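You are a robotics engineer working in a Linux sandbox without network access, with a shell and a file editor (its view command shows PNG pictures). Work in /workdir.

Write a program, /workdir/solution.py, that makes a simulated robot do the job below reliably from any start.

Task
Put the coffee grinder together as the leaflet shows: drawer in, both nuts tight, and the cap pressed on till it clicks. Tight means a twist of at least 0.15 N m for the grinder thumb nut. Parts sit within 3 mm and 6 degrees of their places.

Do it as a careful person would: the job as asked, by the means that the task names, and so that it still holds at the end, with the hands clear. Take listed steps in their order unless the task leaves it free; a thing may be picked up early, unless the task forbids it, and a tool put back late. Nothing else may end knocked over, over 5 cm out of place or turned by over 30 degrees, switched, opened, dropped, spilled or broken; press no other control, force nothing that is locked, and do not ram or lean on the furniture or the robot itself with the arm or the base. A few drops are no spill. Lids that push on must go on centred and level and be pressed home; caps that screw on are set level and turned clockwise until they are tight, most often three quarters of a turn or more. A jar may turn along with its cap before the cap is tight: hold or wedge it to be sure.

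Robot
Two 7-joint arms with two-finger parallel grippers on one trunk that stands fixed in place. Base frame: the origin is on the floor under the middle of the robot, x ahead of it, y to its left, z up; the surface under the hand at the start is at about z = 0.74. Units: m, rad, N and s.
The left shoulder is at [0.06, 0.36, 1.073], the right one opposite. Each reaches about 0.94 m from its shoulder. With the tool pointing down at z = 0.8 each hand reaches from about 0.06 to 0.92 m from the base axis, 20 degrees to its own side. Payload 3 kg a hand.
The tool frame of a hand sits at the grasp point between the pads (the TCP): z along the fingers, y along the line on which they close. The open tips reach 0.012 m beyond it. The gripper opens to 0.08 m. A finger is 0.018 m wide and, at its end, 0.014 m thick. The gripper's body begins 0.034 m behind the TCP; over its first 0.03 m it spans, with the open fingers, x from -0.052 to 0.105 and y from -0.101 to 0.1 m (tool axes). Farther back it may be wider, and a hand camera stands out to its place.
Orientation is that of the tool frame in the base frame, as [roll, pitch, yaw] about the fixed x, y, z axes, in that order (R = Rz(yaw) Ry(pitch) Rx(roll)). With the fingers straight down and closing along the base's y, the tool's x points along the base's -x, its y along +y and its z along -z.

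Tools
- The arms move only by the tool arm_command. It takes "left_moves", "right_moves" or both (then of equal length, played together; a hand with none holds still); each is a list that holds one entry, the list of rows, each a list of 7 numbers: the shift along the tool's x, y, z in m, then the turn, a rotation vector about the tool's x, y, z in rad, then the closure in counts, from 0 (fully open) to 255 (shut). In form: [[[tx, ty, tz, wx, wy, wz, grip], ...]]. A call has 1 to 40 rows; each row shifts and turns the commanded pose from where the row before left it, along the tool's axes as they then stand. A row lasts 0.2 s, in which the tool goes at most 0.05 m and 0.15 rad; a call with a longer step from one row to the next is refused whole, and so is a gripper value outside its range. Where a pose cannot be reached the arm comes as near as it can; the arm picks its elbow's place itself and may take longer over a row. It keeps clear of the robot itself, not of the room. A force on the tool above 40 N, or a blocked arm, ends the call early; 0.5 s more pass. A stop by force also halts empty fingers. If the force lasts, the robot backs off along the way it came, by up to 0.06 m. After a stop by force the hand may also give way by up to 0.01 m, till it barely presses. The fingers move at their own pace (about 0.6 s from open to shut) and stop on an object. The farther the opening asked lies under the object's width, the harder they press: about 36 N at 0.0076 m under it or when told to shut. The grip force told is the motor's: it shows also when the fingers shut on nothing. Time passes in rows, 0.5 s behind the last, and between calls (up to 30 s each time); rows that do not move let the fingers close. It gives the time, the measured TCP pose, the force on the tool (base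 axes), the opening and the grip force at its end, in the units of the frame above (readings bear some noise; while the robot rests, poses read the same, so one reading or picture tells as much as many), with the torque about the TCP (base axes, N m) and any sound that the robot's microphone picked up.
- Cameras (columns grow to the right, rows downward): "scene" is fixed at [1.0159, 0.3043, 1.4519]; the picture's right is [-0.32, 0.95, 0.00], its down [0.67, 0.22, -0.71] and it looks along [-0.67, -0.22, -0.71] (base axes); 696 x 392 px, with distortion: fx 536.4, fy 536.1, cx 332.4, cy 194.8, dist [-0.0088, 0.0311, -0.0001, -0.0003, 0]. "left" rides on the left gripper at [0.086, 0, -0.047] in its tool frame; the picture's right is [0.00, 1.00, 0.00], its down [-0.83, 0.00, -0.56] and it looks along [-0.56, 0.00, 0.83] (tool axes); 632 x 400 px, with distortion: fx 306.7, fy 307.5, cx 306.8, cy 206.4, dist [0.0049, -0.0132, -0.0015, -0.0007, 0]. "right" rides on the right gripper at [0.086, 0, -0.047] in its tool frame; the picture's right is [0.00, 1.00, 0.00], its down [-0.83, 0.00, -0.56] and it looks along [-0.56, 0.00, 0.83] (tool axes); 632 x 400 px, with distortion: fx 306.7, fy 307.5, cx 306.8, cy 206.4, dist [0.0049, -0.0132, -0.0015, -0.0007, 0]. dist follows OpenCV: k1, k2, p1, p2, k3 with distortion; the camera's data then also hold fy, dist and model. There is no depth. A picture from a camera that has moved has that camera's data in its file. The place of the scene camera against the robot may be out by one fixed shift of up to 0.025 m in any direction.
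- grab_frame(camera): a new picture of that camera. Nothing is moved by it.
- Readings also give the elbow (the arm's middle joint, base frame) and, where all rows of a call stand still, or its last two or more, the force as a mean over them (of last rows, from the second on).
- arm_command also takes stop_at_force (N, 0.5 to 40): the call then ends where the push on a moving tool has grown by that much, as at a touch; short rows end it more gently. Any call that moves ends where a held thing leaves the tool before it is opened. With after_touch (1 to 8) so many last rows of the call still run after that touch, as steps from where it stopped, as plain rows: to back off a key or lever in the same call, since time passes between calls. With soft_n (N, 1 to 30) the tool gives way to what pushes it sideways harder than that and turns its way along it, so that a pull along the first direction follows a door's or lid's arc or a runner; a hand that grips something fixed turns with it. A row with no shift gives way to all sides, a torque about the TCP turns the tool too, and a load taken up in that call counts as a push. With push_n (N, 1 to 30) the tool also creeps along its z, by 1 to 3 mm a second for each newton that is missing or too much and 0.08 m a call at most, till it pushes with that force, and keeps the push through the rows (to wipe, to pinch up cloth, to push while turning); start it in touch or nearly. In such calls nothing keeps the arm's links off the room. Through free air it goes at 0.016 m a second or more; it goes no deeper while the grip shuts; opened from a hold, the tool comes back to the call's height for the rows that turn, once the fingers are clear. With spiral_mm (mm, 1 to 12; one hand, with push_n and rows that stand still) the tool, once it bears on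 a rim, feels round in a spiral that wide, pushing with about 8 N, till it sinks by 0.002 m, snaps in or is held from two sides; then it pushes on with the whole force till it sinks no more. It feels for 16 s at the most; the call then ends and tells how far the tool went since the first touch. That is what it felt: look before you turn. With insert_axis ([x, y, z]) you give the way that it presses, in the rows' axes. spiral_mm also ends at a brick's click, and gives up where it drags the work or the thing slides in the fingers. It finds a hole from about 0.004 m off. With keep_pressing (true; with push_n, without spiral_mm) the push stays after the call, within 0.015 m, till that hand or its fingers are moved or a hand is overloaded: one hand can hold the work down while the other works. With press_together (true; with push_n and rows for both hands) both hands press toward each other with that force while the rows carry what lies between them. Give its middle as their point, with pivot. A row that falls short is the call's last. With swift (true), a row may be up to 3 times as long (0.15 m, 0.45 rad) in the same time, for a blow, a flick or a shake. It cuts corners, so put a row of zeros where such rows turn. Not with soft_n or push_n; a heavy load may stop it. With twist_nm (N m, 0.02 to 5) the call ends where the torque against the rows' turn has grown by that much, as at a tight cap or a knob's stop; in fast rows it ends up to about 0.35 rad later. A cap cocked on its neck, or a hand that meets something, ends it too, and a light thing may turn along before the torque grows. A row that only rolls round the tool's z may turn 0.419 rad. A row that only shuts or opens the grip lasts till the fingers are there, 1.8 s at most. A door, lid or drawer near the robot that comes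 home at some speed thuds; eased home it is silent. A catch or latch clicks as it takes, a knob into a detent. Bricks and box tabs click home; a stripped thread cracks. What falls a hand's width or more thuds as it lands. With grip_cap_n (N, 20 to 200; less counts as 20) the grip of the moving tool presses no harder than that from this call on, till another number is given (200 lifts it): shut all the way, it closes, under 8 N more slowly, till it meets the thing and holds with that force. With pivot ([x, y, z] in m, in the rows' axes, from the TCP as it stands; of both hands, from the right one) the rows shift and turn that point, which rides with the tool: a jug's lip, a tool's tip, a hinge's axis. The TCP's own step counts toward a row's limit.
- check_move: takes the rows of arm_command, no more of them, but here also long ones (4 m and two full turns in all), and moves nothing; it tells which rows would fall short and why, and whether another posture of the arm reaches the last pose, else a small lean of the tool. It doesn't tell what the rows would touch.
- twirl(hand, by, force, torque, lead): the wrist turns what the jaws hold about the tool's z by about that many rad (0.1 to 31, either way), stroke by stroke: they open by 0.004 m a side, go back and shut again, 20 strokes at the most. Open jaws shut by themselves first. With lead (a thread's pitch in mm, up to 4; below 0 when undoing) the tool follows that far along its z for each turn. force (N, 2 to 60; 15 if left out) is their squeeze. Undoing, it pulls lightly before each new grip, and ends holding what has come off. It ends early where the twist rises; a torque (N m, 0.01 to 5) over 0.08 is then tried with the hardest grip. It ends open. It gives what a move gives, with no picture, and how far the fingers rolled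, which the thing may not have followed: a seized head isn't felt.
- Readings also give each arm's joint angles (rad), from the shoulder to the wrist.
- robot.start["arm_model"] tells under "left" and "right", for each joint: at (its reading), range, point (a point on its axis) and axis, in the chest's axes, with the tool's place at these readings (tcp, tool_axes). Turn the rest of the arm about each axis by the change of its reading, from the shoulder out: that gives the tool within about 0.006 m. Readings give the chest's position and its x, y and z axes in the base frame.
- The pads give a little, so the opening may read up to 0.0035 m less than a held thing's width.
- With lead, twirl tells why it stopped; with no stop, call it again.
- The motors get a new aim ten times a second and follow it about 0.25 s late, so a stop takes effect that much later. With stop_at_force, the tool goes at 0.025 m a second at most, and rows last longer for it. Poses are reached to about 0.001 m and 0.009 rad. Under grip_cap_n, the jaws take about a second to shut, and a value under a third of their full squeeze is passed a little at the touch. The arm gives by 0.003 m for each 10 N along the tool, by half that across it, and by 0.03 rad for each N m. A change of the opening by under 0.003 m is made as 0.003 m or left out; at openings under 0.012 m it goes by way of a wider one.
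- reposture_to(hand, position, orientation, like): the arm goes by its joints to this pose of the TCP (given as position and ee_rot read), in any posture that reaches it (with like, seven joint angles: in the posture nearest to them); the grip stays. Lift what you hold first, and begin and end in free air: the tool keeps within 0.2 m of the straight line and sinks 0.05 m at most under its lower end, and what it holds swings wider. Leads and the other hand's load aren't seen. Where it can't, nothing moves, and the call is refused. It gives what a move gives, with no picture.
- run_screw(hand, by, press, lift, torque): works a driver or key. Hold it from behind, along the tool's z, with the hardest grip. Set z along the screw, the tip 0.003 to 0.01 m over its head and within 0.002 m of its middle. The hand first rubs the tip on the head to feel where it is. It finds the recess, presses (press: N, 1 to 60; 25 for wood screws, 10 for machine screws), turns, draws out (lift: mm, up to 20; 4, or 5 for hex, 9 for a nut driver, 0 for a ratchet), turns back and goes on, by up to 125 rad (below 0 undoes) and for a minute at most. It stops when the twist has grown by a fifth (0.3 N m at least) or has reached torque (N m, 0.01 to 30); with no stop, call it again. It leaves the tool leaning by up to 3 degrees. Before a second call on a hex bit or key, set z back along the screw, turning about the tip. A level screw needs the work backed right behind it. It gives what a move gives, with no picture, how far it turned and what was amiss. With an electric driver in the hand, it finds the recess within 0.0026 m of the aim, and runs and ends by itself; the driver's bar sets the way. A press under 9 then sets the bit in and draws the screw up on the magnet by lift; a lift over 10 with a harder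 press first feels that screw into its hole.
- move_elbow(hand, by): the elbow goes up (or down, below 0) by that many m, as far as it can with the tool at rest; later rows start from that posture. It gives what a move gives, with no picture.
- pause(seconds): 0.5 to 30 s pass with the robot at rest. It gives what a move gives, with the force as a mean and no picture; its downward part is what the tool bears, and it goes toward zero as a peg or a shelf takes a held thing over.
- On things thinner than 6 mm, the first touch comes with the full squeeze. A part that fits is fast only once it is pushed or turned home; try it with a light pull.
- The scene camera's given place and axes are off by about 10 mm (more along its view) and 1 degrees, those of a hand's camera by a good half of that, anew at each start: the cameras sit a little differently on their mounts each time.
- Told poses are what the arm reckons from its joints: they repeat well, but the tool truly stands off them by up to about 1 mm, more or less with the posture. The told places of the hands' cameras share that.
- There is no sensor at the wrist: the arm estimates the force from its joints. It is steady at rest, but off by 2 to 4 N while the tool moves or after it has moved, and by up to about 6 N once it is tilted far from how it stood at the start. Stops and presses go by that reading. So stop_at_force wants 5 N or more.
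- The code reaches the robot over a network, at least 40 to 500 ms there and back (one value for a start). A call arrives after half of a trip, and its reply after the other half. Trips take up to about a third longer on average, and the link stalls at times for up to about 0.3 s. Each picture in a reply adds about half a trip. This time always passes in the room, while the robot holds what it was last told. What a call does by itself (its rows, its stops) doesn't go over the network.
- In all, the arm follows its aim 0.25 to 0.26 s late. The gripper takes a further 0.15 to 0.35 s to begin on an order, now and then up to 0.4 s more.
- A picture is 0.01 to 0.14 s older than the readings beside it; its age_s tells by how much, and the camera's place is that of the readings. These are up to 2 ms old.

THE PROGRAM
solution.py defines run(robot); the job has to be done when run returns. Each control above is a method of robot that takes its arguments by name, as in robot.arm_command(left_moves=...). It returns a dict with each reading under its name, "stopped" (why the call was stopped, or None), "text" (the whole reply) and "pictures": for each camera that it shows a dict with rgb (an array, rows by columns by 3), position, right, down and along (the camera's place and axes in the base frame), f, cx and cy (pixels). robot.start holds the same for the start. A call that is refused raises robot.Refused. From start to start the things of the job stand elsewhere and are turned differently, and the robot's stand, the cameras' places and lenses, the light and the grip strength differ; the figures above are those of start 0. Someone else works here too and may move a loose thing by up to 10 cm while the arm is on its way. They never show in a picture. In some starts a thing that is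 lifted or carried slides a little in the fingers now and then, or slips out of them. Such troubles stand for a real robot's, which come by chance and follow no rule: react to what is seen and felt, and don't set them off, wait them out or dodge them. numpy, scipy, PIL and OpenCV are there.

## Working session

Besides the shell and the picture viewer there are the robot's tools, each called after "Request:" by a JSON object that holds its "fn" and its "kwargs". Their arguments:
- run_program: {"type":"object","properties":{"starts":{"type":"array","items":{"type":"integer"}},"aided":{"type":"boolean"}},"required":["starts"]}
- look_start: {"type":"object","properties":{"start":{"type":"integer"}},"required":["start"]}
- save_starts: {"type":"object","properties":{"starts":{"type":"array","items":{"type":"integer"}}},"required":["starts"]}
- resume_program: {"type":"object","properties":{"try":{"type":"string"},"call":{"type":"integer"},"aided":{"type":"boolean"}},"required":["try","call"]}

Start 0 reads:
t: 0.0
left_position: [0.6469, 0.2592, 1.0877]
left_ee_rot: [-3.141, -0.002, -3.141]
left_wrist_force: [0.0, 0.0, 0.0]
left_moment: [0.0, 0.0, 0.0]
left_finger_gap: 0.08
left_grip_force: 0.0
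left_joint angles: [0.098, 0.131, 0.077, 1.859, -0.012, 1.154, 0.178]
left_elbow: [0.182, 0.3421, 1.376]
right_position: [0.5145, -0.2279, 1.0438]
right_ee_rot: [3.141, 0.0, 3.141]
right_wrist_force: [0.0, 0.0, 0.0]
right_moment: [0.0, 0.0, 0.0]
right_finger_gap: 0.08
right_grip_force: 0.1
right_joint angles: [0.164, -0.19, 0.115, 2.358, 0.026, 0.974, 0.262]
right_elbow: [0.0788, -0.3471, 1.399]
chest position: [-0.0, -0.0, 1.0728]
chest axes: [[1.0, -0.0002, 0.0], [0.0002, 1.0, 0.0], [0.0, 0.0, 1.0]]
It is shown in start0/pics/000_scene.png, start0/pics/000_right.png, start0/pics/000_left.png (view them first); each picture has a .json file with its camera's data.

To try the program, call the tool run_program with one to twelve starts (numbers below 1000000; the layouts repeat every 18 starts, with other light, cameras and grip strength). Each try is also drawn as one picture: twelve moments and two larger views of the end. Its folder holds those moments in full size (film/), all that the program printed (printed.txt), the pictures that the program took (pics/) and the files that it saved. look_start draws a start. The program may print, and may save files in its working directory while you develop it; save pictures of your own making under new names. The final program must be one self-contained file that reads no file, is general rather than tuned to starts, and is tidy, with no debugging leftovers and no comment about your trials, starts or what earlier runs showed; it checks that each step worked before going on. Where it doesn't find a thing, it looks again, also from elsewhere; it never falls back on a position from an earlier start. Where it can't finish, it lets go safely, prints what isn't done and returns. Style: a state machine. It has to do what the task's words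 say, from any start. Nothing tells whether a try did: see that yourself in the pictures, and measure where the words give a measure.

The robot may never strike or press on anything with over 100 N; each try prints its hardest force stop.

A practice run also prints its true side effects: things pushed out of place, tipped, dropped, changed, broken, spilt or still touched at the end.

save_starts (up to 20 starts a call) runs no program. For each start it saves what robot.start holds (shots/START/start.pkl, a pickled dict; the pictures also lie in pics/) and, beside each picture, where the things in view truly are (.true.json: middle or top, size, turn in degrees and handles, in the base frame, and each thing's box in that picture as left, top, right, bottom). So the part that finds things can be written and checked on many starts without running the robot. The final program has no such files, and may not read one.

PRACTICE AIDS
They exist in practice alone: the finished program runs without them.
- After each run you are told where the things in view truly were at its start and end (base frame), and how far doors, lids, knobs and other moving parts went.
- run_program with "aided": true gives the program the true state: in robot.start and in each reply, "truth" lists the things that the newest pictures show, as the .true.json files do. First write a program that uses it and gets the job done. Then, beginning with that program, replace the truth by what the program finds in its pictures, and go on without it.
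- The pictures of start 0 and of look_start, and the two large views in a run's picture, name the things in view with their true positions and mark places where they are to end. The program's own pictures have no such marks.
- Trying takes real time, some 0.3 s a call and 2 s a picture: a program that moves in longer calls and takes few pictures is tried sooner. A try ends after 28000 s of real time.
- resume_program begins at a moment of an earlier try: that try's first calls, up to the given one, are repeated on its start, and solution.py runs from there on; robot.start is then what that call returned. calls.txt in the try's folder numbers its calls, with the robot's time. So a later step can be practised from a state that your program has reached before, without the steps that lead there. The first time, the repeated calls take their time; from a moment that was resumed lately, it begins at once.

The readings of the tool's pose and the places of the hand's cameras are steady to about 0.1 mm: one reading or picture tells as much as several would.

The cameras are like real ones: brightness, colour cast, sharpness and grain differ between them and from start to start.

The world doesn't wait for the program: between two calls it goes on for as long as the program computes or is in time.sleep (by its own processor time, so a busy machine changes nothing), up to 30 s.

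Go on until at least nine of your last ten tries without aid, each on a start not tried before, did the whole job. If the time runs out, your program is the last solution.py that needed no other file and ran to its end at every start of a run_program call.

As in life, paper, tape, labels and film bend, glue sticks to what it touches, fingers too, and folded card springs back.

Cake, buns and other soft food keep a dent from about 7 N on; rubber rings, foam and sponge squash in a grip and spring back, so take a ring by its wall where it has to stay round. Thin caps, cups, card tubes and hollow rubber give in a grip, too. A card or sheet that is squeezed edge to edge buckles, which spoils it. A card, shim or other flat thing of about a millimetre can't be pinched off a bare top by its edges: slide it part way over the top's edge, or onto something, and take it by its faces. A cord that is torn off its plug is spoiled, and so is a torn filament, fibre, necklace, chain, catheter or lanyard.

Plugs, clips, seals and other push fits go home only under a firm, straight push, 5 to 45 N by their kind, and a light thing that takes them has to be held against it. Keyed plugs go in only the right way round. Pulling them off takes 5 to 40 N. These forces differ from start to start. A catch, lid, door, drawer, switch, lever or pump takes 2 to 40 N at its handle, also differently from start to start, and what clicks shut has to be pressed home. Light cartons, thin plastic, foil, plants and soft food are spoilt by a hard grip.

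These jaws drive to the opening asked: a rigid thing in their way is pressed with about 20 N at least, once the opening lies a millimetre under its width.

```bash
cd /workdir; ls -laR . | head -50; cat start0/pics/*.json
```

```text
.:
total 16
drwxr-xr-x  4 agent agent 4096 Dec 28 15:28 .
drwxr-xr-x 22 root  root  4096 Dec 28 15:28 ..
drwxr-xr-x  2 agent agent 4096 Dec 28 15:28 pics
drwxr-xr-x  3 agent agent 4096 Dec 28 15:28 start0

./pics:
total 8
drwxr-xr-x 2 agent agent 4096 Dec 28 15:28 .
drwxr-xr-x 4 agent agent 4096 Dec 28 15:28 ..

./start0:
total 12
drwxr-xr-x 3 agent agent 4096 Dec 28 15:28 .
drwxr-xr-x 4 agent agent 4096 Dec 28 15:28 ..
drwxr-xr-x 2 agent agent 4096 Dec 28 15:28 pics

./start0/pics:
total 1100
drwxr-xr-x 2 agent agent   4096 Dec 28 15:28 .
drwxr-xr-x 3 agent agent   4096 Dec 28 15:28 ..
-rw-r--r-- 1 agent agent    273 Jan  1  1970 000_left.json
-rw-r--r-- 1 agent agent 324913 Jan  1  1970 000_left.png
-rw-r--r-- 1 agent agent    276 Jan  1  1970 000_right.json
-rw-r--r-- 1 agent agent 356842 Jan  1  1970 000_right.png
-rw-r--r-- 1 agent agent    277 Jan  1  1970 000_scene.json
-rw-r--r-- 1 agent agent 414154 Jan  1  1970 000_scene.png
{"position": [0.5615, 0.2586, 1.1351], "right": [0.0002, 1.0, 0.0018], "down": [0.8278, -0.0011, 0.561], "along": [0.561, 0.0014, -0.8278], "f": 306.7, "cx": 306.8, "cy": 206.4, "fy": 307.5, "dist": [0.0049, -0.0132, -0.0015, -0.0007, 0], "model": "radial", "age_s": 0.109}{"position": [0.4285, -0.2277, 1.0904], "right": [0.0001, 1.0, 0.0011], "down": [0.8274, -0.0006, 0.5617], "along": [0.5617, 0.0008, -0.8274], "f": 306.7, "cx": 306.8, "cy": 206.4, "fy": 307.5, "dist": [0.0049, -0.0132, -0.0015, -0.0007, 0], "model": "radial", "age_s": 0.092}{"position": [1.0159, 0.3043, 1.4519], "right": [-0.315, 0.9491, 0.0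], "down": [0.6717, 0.2229, -0.7064], "along": [-0.6705, -0.2225, -0.7078], "f": 536.4, "cx": 332.4, "cy": 194.8, "fy": 536.1, "dist": [-0.0088, 0.0311, -0.0001, -0.0003, 0], "model": "radial", "age_s": 0.112}
```

View /workdir/start0/pics/000_scene.png

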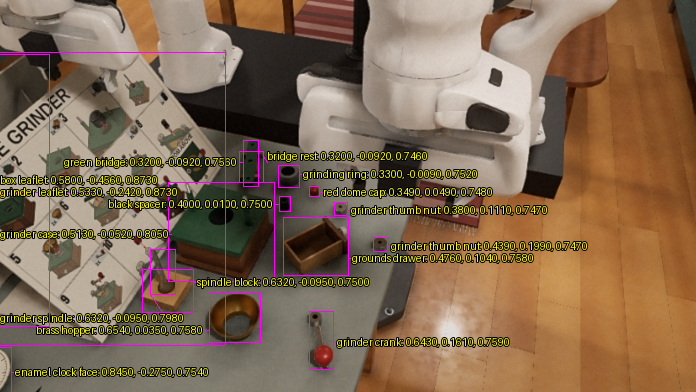

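View /workdir/start0/pics/000_right.png

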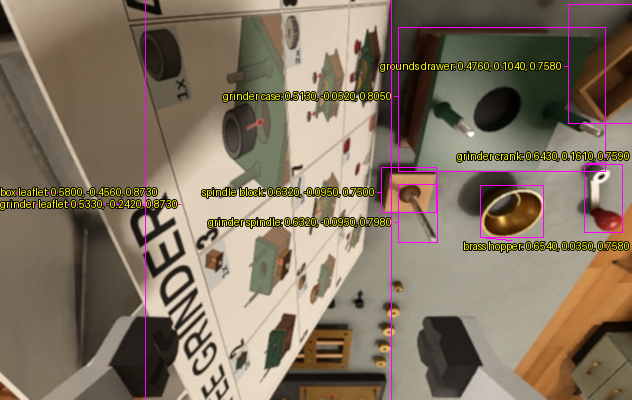

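View /workdir/start0/pics/000_left.png

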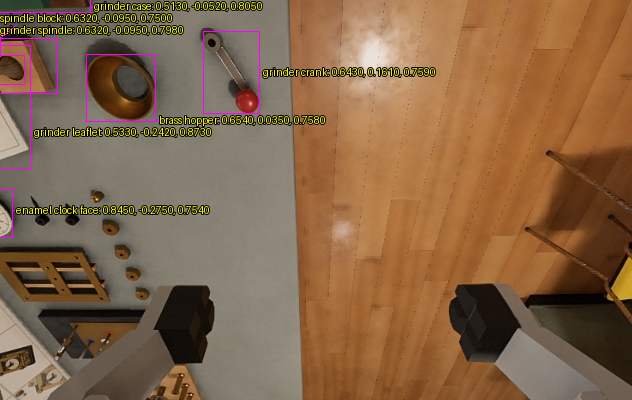

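Request:
{"fn": "save_starts", "kwargs": {"starts": [0,1,2,3,4,5,6,7,8,9,10,11,12,13,14,15,16,17]}}

```text
shots/0: start.pkl, pics/000_scene.true.json, pics/000_right.true.json, pics/000_left.true.json
shots/1: start.pkl, pics/000_scene.true.json, pics/000_right.true.json, pics/000_left.true.json
shots/2: start.pkl, pics/000_scene.true.json, pics/000_right.true.json, pics/000_left.true.json
shots/3: start.pkl, pics/000_scene.true.json, pics/000_right.true.json, pics/000_left.true.json
shots/4: start.pkl, pics/000_scene.true.json, pics/000_right.true.json, pics/000_left.true.json
shots/5: start.pkl, pics/000_scene.true.json, pics/000_right.true.json, pics/000_left.true.json
shots/6: start.pkl, pics/000_scene.true.json, pics/000_right.true.json, pics/000_left.true.json
shots/7: start.pkl, pics/000_scene.true.json, pics/000_right.true.json, pics/000_left.true.json
shots/8: start.pkl, pics/000_scene.true.json, pics/000_right.true.json, pics/000_left.true.json
shots/9: start.pkl, pics/000_scene.true.json, pics/000_right.true.json, pics/000_left.true.json
shots/10: start.pkl, pics/000_scene.true.json, pics/000_right.true.json, pics/000_left.true.json
shots/11: start.pkl, pics/000_scene.true.json, pics/000_right.true.json, pics/000_left.true.json
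shots/12: start.pkl, pics/000_scene.true.json, pics/000_right.true.json, pics/000_left.true.json
shots/13: start.pkl, pics/000_scene.true.json, pics/000_right.true.json, pics/000_left.true.json
shots/14: start.pkl, pics/000_scene.true.json, pics/000_right.true.json, pics/000_left.true.json
shots/15: start.pkl, pics/000_scene.true.json, pics/000_right.true.json, pics/000_left.true.json
shots/16: start.pkl, pics/000_scene.true.json, pics/000_right.true.json, pics/000_left.true.json
shots/17: start.pkl, pics/000_scene.true.json, pics/000_right.true.json, pics/000_left.true.json
```

Request:
{"fn": "look_start", "kwargs": {"start": 1}}

```text
t: 0.0
left_position: [0.622, 0.3002, 1.0842]
left_ee_rot: [-3.141, 0.0, 3.141]
left_wrist_force: [0.0, 0.0, 0.0]
left_moment: [0.0, 0.0, 0.0]
left_finger_gap: 0.0799
left_grip_force: 0.1
left_joint angles: [0.042, 0.042, 0.065, 1.981, -0.003, 1.117, 0.108]
left_elbow: [0.1552, 0.3511, 1.3849]
right_position: [0.5764, -0.1807, 1.0262]
right_ee_rot: [-3.141, 0.0, -3.141]
right_wrist_force: [0.0, 0.0, 0.0]
right_moment: [0.0, 0.0, 0.0]
right_finger_gap: 0.0799
right_grip_force: 0.1
right_joint angles: [0.251, 0.045, 0.084, 2.135, -0.005, 0.963, 0.339]
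right_elbow: [0.1521, -0.3289, 1.3852]
chest position: [-0.0001, -0.0002, 1.0731]
chest axes: [[1.0, -0.0002, 0.0], [0.0002, 1.0, 0.0], [0.0, 0.0, 1.0]]
pictures: runs/002_start1/pics/000_scene.png, runs/002_start1/pics/000_right.png, runs/002_start1/pics/000_left.png
```

```bash
cd /workdir; ls -la shots/0 shots/0/pics; cat shots/0/pics/000_scene.true.json; echo; python3 -c "
import pickle
d=pickle.load(open('shots/0/start.pkl','rb'))
for k,v in d.items():
    if k=='pictures':
        for c,p in v.items(): print(c,{a:(b if a!='rgb' else b.shape) for a,b in p.items()})
    else: print(k,repr(v))
"; nproc; free -g; python3 -V; pip list 2>/dev/null
```

```text
shots/0:
total 2300
drwxr-xr-x  3 agent agent    4096 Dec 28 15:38 .
drwxr-xr-x 20 agent agent    4096 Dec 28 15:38 ..
drwxr-xr-x  2 agent agent    4096 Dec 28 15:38 pics
-rw-r--r--  1 agent agent 2340255 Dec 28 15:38 start.pkl

shots/0/pics:
total 1088
drwxr-xr-x 2 agent agent   4096 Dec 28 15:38 .
drwxr-xr-x 3 agent agent   4096 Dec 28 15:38 ..
-rw-r--r-- 1 agent agent    273 Jan  1  1970 000_left.json
-rw-r--r-- 1 agent agent 324581 Jan  1  1970 000_left.png
-rw-r--r-- 1 agent agent   2532 Jan  1  1970 000_left.true.json
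-rw-r--r-- 1 agent agent    276 Jan  1  1970 000_right.json
-rw-r--r-- 1 agent agent 348659 Jan  1  1970 000_right.png
-rw-r--r-- 1 agent agent   2570 Jan  1  1970 000_right.true.json
-rw-r--r-- 1 agent agent    277 Jan  1  1970 000_scene.json
-rw-r--r-- 1 agent agent 400511 Jan  1  1970 000_scene.png
-rw-r--r-- 1 agent agent   2804 Jan  1  1970 000_scene.true.json
{"time_s": 0.0, "things": [{"name": "grinder case", "centre": [0.513, -0.052, 0.805], "size": [0.128, 0.124, 0.131], "yaw": -90.0, "tilt": 0, "foot_top_z": [0.74, 0.871], "box": [168, 182, 274, 281]}, {"name": "grounds drawer", "centre": [0.476, 0.104, 0.758], "size": [0.066, 0.108, 0.036], "yaw": -127.0, "tilt": 0, "foot_top_z": [0.74, 0.776], "box": [283, 217, 348, 275]}, {"name": "grinding ring", "centre": [0.33, -0.009, 0.752], "size": [0.04, 0.04, 0.024], "yaw": -113.0, "tilt": 0, "foot_top_z": [0.74, 0.764], "box": [278, 165, 299, 187]}, {"name": "grinder spindle", "centre": [0.632, -0.095, 0.798], "size": [0.026, 0.026, 0.104], "yaw": 180.0, "tilt": 0, "foot_top_z": [0.746, 0.85], "box": [150, 249, 175, 294]}, {"name": "brass hopper", "centre": [0.654, 0.035, 0.758], "size": [0.074, 0.072, 0.036], "yaw": -9.0, "tilt": 0, "foot_top_z": [0.74, 0.776], "box": [209, 293, 260, 342]}, {"name": "green bridge", "centre": [0.32, -0.092, 0.756], "size": [0.124, 0.02, 0.008], "yaw": -161.0, "tilt": 0, "foot_top_z": [0.752, 0.76], "box": [243, 140, 258, 186]}, {"name": "black spacer", "centre": [0.4, 0.01, 0.75], "size": [0.018, 0.017, 0.02], "yaw": 27.0, "tilt": 0, "foot_top_z": [0.74, 0.76], "box": [279, 196, 290, 211]}, {"name": "grinder crank", "centre": [0.643, 0.161, 0.759], "size": [0.093, 0.027, 0.038], "yaw": 29.0, "tilt": 0, "foot_top_z": [0.74, 0.778], "box": [309, 311, 333, 369]}, {"name": "grinder thumb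 nut", "centre": [0.439, 0.199, 0.747], "size": [0.024, 0.024, 0.014], "yaw": 69.0, "tilt": 0, "foot_top_z": [0.74, 0.754], "box": [373, 237, 387, 251]}, {"name": "grinder thumb nut", "centre": [0.38, 0.111, 0.747], "size": [0.024, 0.024, 0.014], "yaw": -43.0, "tilt": 0, "foot_top_z": [0.74, 0.754], "box": [334, 202, 347, 215]}, {"name": "red dome cap", "centre": [0.349, 0.049, 0.748], "size": [0.018, 0.018, 0.016], "yaw": 176.0, "tilt": 0, "foot_top_z": [0.74, 0.756], "box": [309, 186, 319, 196]}, {"name": "grinder leaflet", "centre": [0.533, -0.242, 0.873], "size": [0.42, 0.193, 0.265], "yaw": -179.0, "tilt": 0, "foot_top_z": [0.74, 1.005], "box": [-36, 52, 225, 345]}, {"name": "box leaflet", "centre": [0.58, -0.456, 0.873], "size": [0.42, 0.193, 0.265], "yaw": 0.0, "tilt": 0, "foot_top_z": [0.74, 1.005], "box": [-36, 54, 49, 326]}, {"name": "spindle block", "centre": [0.632, -0.095, 0.75], "size": [0.056, 0.056, 0.02], "yaw": 180.0, "tilt": 0, "foot_top_z": [0.74, 0.76], "box": [142, 269, 193, 312]}, {"name": "bridge rest", "centre": [0.32, -0.092, 0.746], "size": [0.078, 0.04, 0.012], "yaw": -161.0, "tilt": 0, "foot_top_z": [0.74, 0.752], "box": [239, 151, 263, 182]}, {"name": "enamel clock face", "centre": [0.845, -0.275, 0.754], "size": [0.096, 0.094, 0.017], "yaw": 180.0, "tilt": 0, "foot_top_z": [0.746, 0.763], "box": [-36, 347, 11, 401]}]}
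stopped None
text 't: 0.0\nleft_position: [0.6469, 0.2592, 1.0877]\nleft_ee_rot: [-3.141, -0.002, -3.141]\nleft_wrist_force: [0.0, 0.0, 0.0]\nleft_moment: [0.0, 0.0, 0.0]\nleft_finger_gap: 0.08\nleft_grip_force: 0.0\nleft_joint angles: [0.098, 0.131, 0.077, 1.859, -0.012, 1.154, 0.178]\nleft_elbow: [0.182, 0.3421, 1.376]\nright_position: [0.5145, -0.2279, 1.0438]\nright_ee_rot: [3.141, 0.0, 3.141]\nright_wrist_force: [0.0, 0.0, 0.0]\nright_moment: [0.0, 0.0, 0.0]\nright_finger_gap: 0.08\nright_grip_force: 0.1\nright_joint angles: [0.164, -0.19, 0.115, 2.358, 0.026, 0.974, 0.262]\nright_elbow: [0.0788, -0.3471, 1.399]\nchest position: [-0.0, -0.0, 1.0728]\nchest axes: [[1.0, -0.0002, 0.0], [0.0002, 1.0, 0.0], [0.0, 0.0, 1.0]]'
t 0.0
left_position [0.6469, 0.2592, 1.0877]
left_ee_rot [-3.141, -0.002, -3.141]
left_wrist_force [0.0, 0.0, 0.0]
left_moment [0.0, 0.0, 0.0]
left_finger_gap 0.08
left_grip_force 0.0
left_joint angles [0.098, 0.131, 0.077, 1.859, -0.012, 1.154, 0.178]
left_elbow [0.182, 0.3421, 1.376]
right_position [0.5145, -0.2279, 1.0438]
right_ee_rot [3.141, 0.0, 3.141]
right_wrist_force [0.0, 0.0, 0.0]
right_moment [0.0, 0.0, 0.0]
right_finger_gap 0.08
right_grip_force 0.1
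right_joint angles [0.164, -0.19, 0.115, 2.358, 0.026, 0.974, 0.262]
right_elbow [0.0788, -0.3471, 1.399]
chest position [-0.0, -0.0, 1.0728]
chest axes [[1.0, -0.0002, 0.0], [0.0002, 1.0, 0.0], [0.0, 0.0, 1.0]]
scene {'position': array([1.0159, 0.3043, 1.4519]), 'right': array([-0.315 ,  0.9491,  0.    ]), 'down': array([ 0.6717,  0.2229, -0.7064]), 'along': array([-0.6705, -0.2225, -0.7078]), 'f': 536.4, 'cx': 332.4, 'cy': 194.8, 'fy': 536.1, 'dist': array([-0.0088,  0.0311, -0.0001, -0.0003,  0.    ]), 'model': 'radial', 'age_s': 0.112, 'rgb': (392, 696, 3)}
right {'position': array([ 0.4285, -0.2277,  1.0904]), 'right': array([1.0e-04, 1.0e+00, 1.1e-03]), 'down': array([ 8.274e-01, -6.000e-04,  5.617e-01]), 'along': array([ 5.617e-01,  8.000e-04, -8.274e-01]), 'f': 306.7, 'cx': 306.8, 'cy': 206.4, 'fy': 307.5, 'dist': array([ 0.0049, -0.0132, -0.0015, -0.0007,  0.    ]), 'model': 'radial', 'age_s': 0.092, 'rgb': (400, 632, 3)}
left {'position': array([0.5615, 0.2586, 1.1351]), 'right': array([2.0e-04, 1.0e+00, 1.8e-03]), 'down': array([ 0.8278, -0.0011,  0.561 ]), 'along': array([ 0.561 ,  0.0014, -0.8278]), 'f': 306.7, 'cx': 306.8, 'cy': 206.4, 'fy': 307.5, 'dist': array([ 0.0049, -0.0132, -0.0015, -0.0007,  0.    ]), 'model': 'radial', 'age_s': 0.109, 'rgb': (400, 632, 3)}
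arm_model {'left': {'at': [0.09704, 0.13125, 0.07697, 1.85843, -0.01152, 1.15314, 0.17802], 'range': [[-2.86234, 2.86234], [-1.72788, 1.72788], [-2.86234, 2.86234], [0.10472, 3.03687], [-2.86234, 2.86234], [-0.57596, 3.12414], [-3.64774, 2.07694]], 'point': [[0.06, 0.36, 0.0], [0.06, 0.36, 0.0], [0.1012, 0.356, 0.3133], [0.1817, 0.3418, 0.3025], [0.5602, 0.2747, 0.2218], [0.5602, 0.2747, 0.2218], [0.6467, 0.2592, 0.1147]], 'axis': [[0.0, 0.0, -1.0], [0.0969, 0.9953, 0.0], [-0.1303, 0.0127, -0.9914], [0.1725, 0.985, -0.0101], [-0.8992, 0.1616, 0.4065], [0.1771, 0.9842, 0.0004], [0.0009, -0.0006, 1.0]], 'slides': [False, False, False, False, False, False, False], 'tcp': [0.6466, 0.2592, 0.0147], 'tool_axes': [[-1.0, -0.0001, 0.0009], [-0.0001, 1.0, 0.0006], [-0.0009, 0.0006, -1.0]]}, 'right': {'at': [0.16371, -0.19059, 0.11572, 2.35777, 0.02618, 0.97337, 0.2625], 'range': [[-2.86234, 2.86234], [-1.72788, 1.72788], [-2.86234, 2.86234], [0.10472, 3.03687], [-2.86234, 2.86234], [-0.57596, 3.12414], [-3.64774, 2.07694]], 'point': [[0.06, -0.36, 0.0], [0.06, -0.36, 0.0], [0.001, -0.3698, 0.3103], [0.0788, -0.3472, 0.3258], [0.4296, -0.2507, 0.1779], [0.4296, -0.2507, 0.1779], [0.5146, -0.2279, 0.0709]], 'axis': [[0.0, 0.0, 1.0], [-0.163, 0.9866, 0.0], [-0.1868, -0.0309, 0.9819], [-0.2738, 0.9615, -0.0219], [0.7984, 0.2146, -0.5626], [-0.2597, 0.9657, -0.0002], [-0.0001, -0.0002, -1.0]], 'slides': [False, False, False, False, False, False, False], 'tcp': [0.5146, -0.2279, -0.0291], 'tool_axes': [[-1.0, -0.0001, 0.0001], [-0.0001, 1.0, -0.0002], [-0.0001, -0.0002, -1.0]]}}
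2
               total        used        free      shared  buff/cache   available
Mem:               3           0           3           0           0           3
Swap:              0           0           0
Python 3.13.15
```

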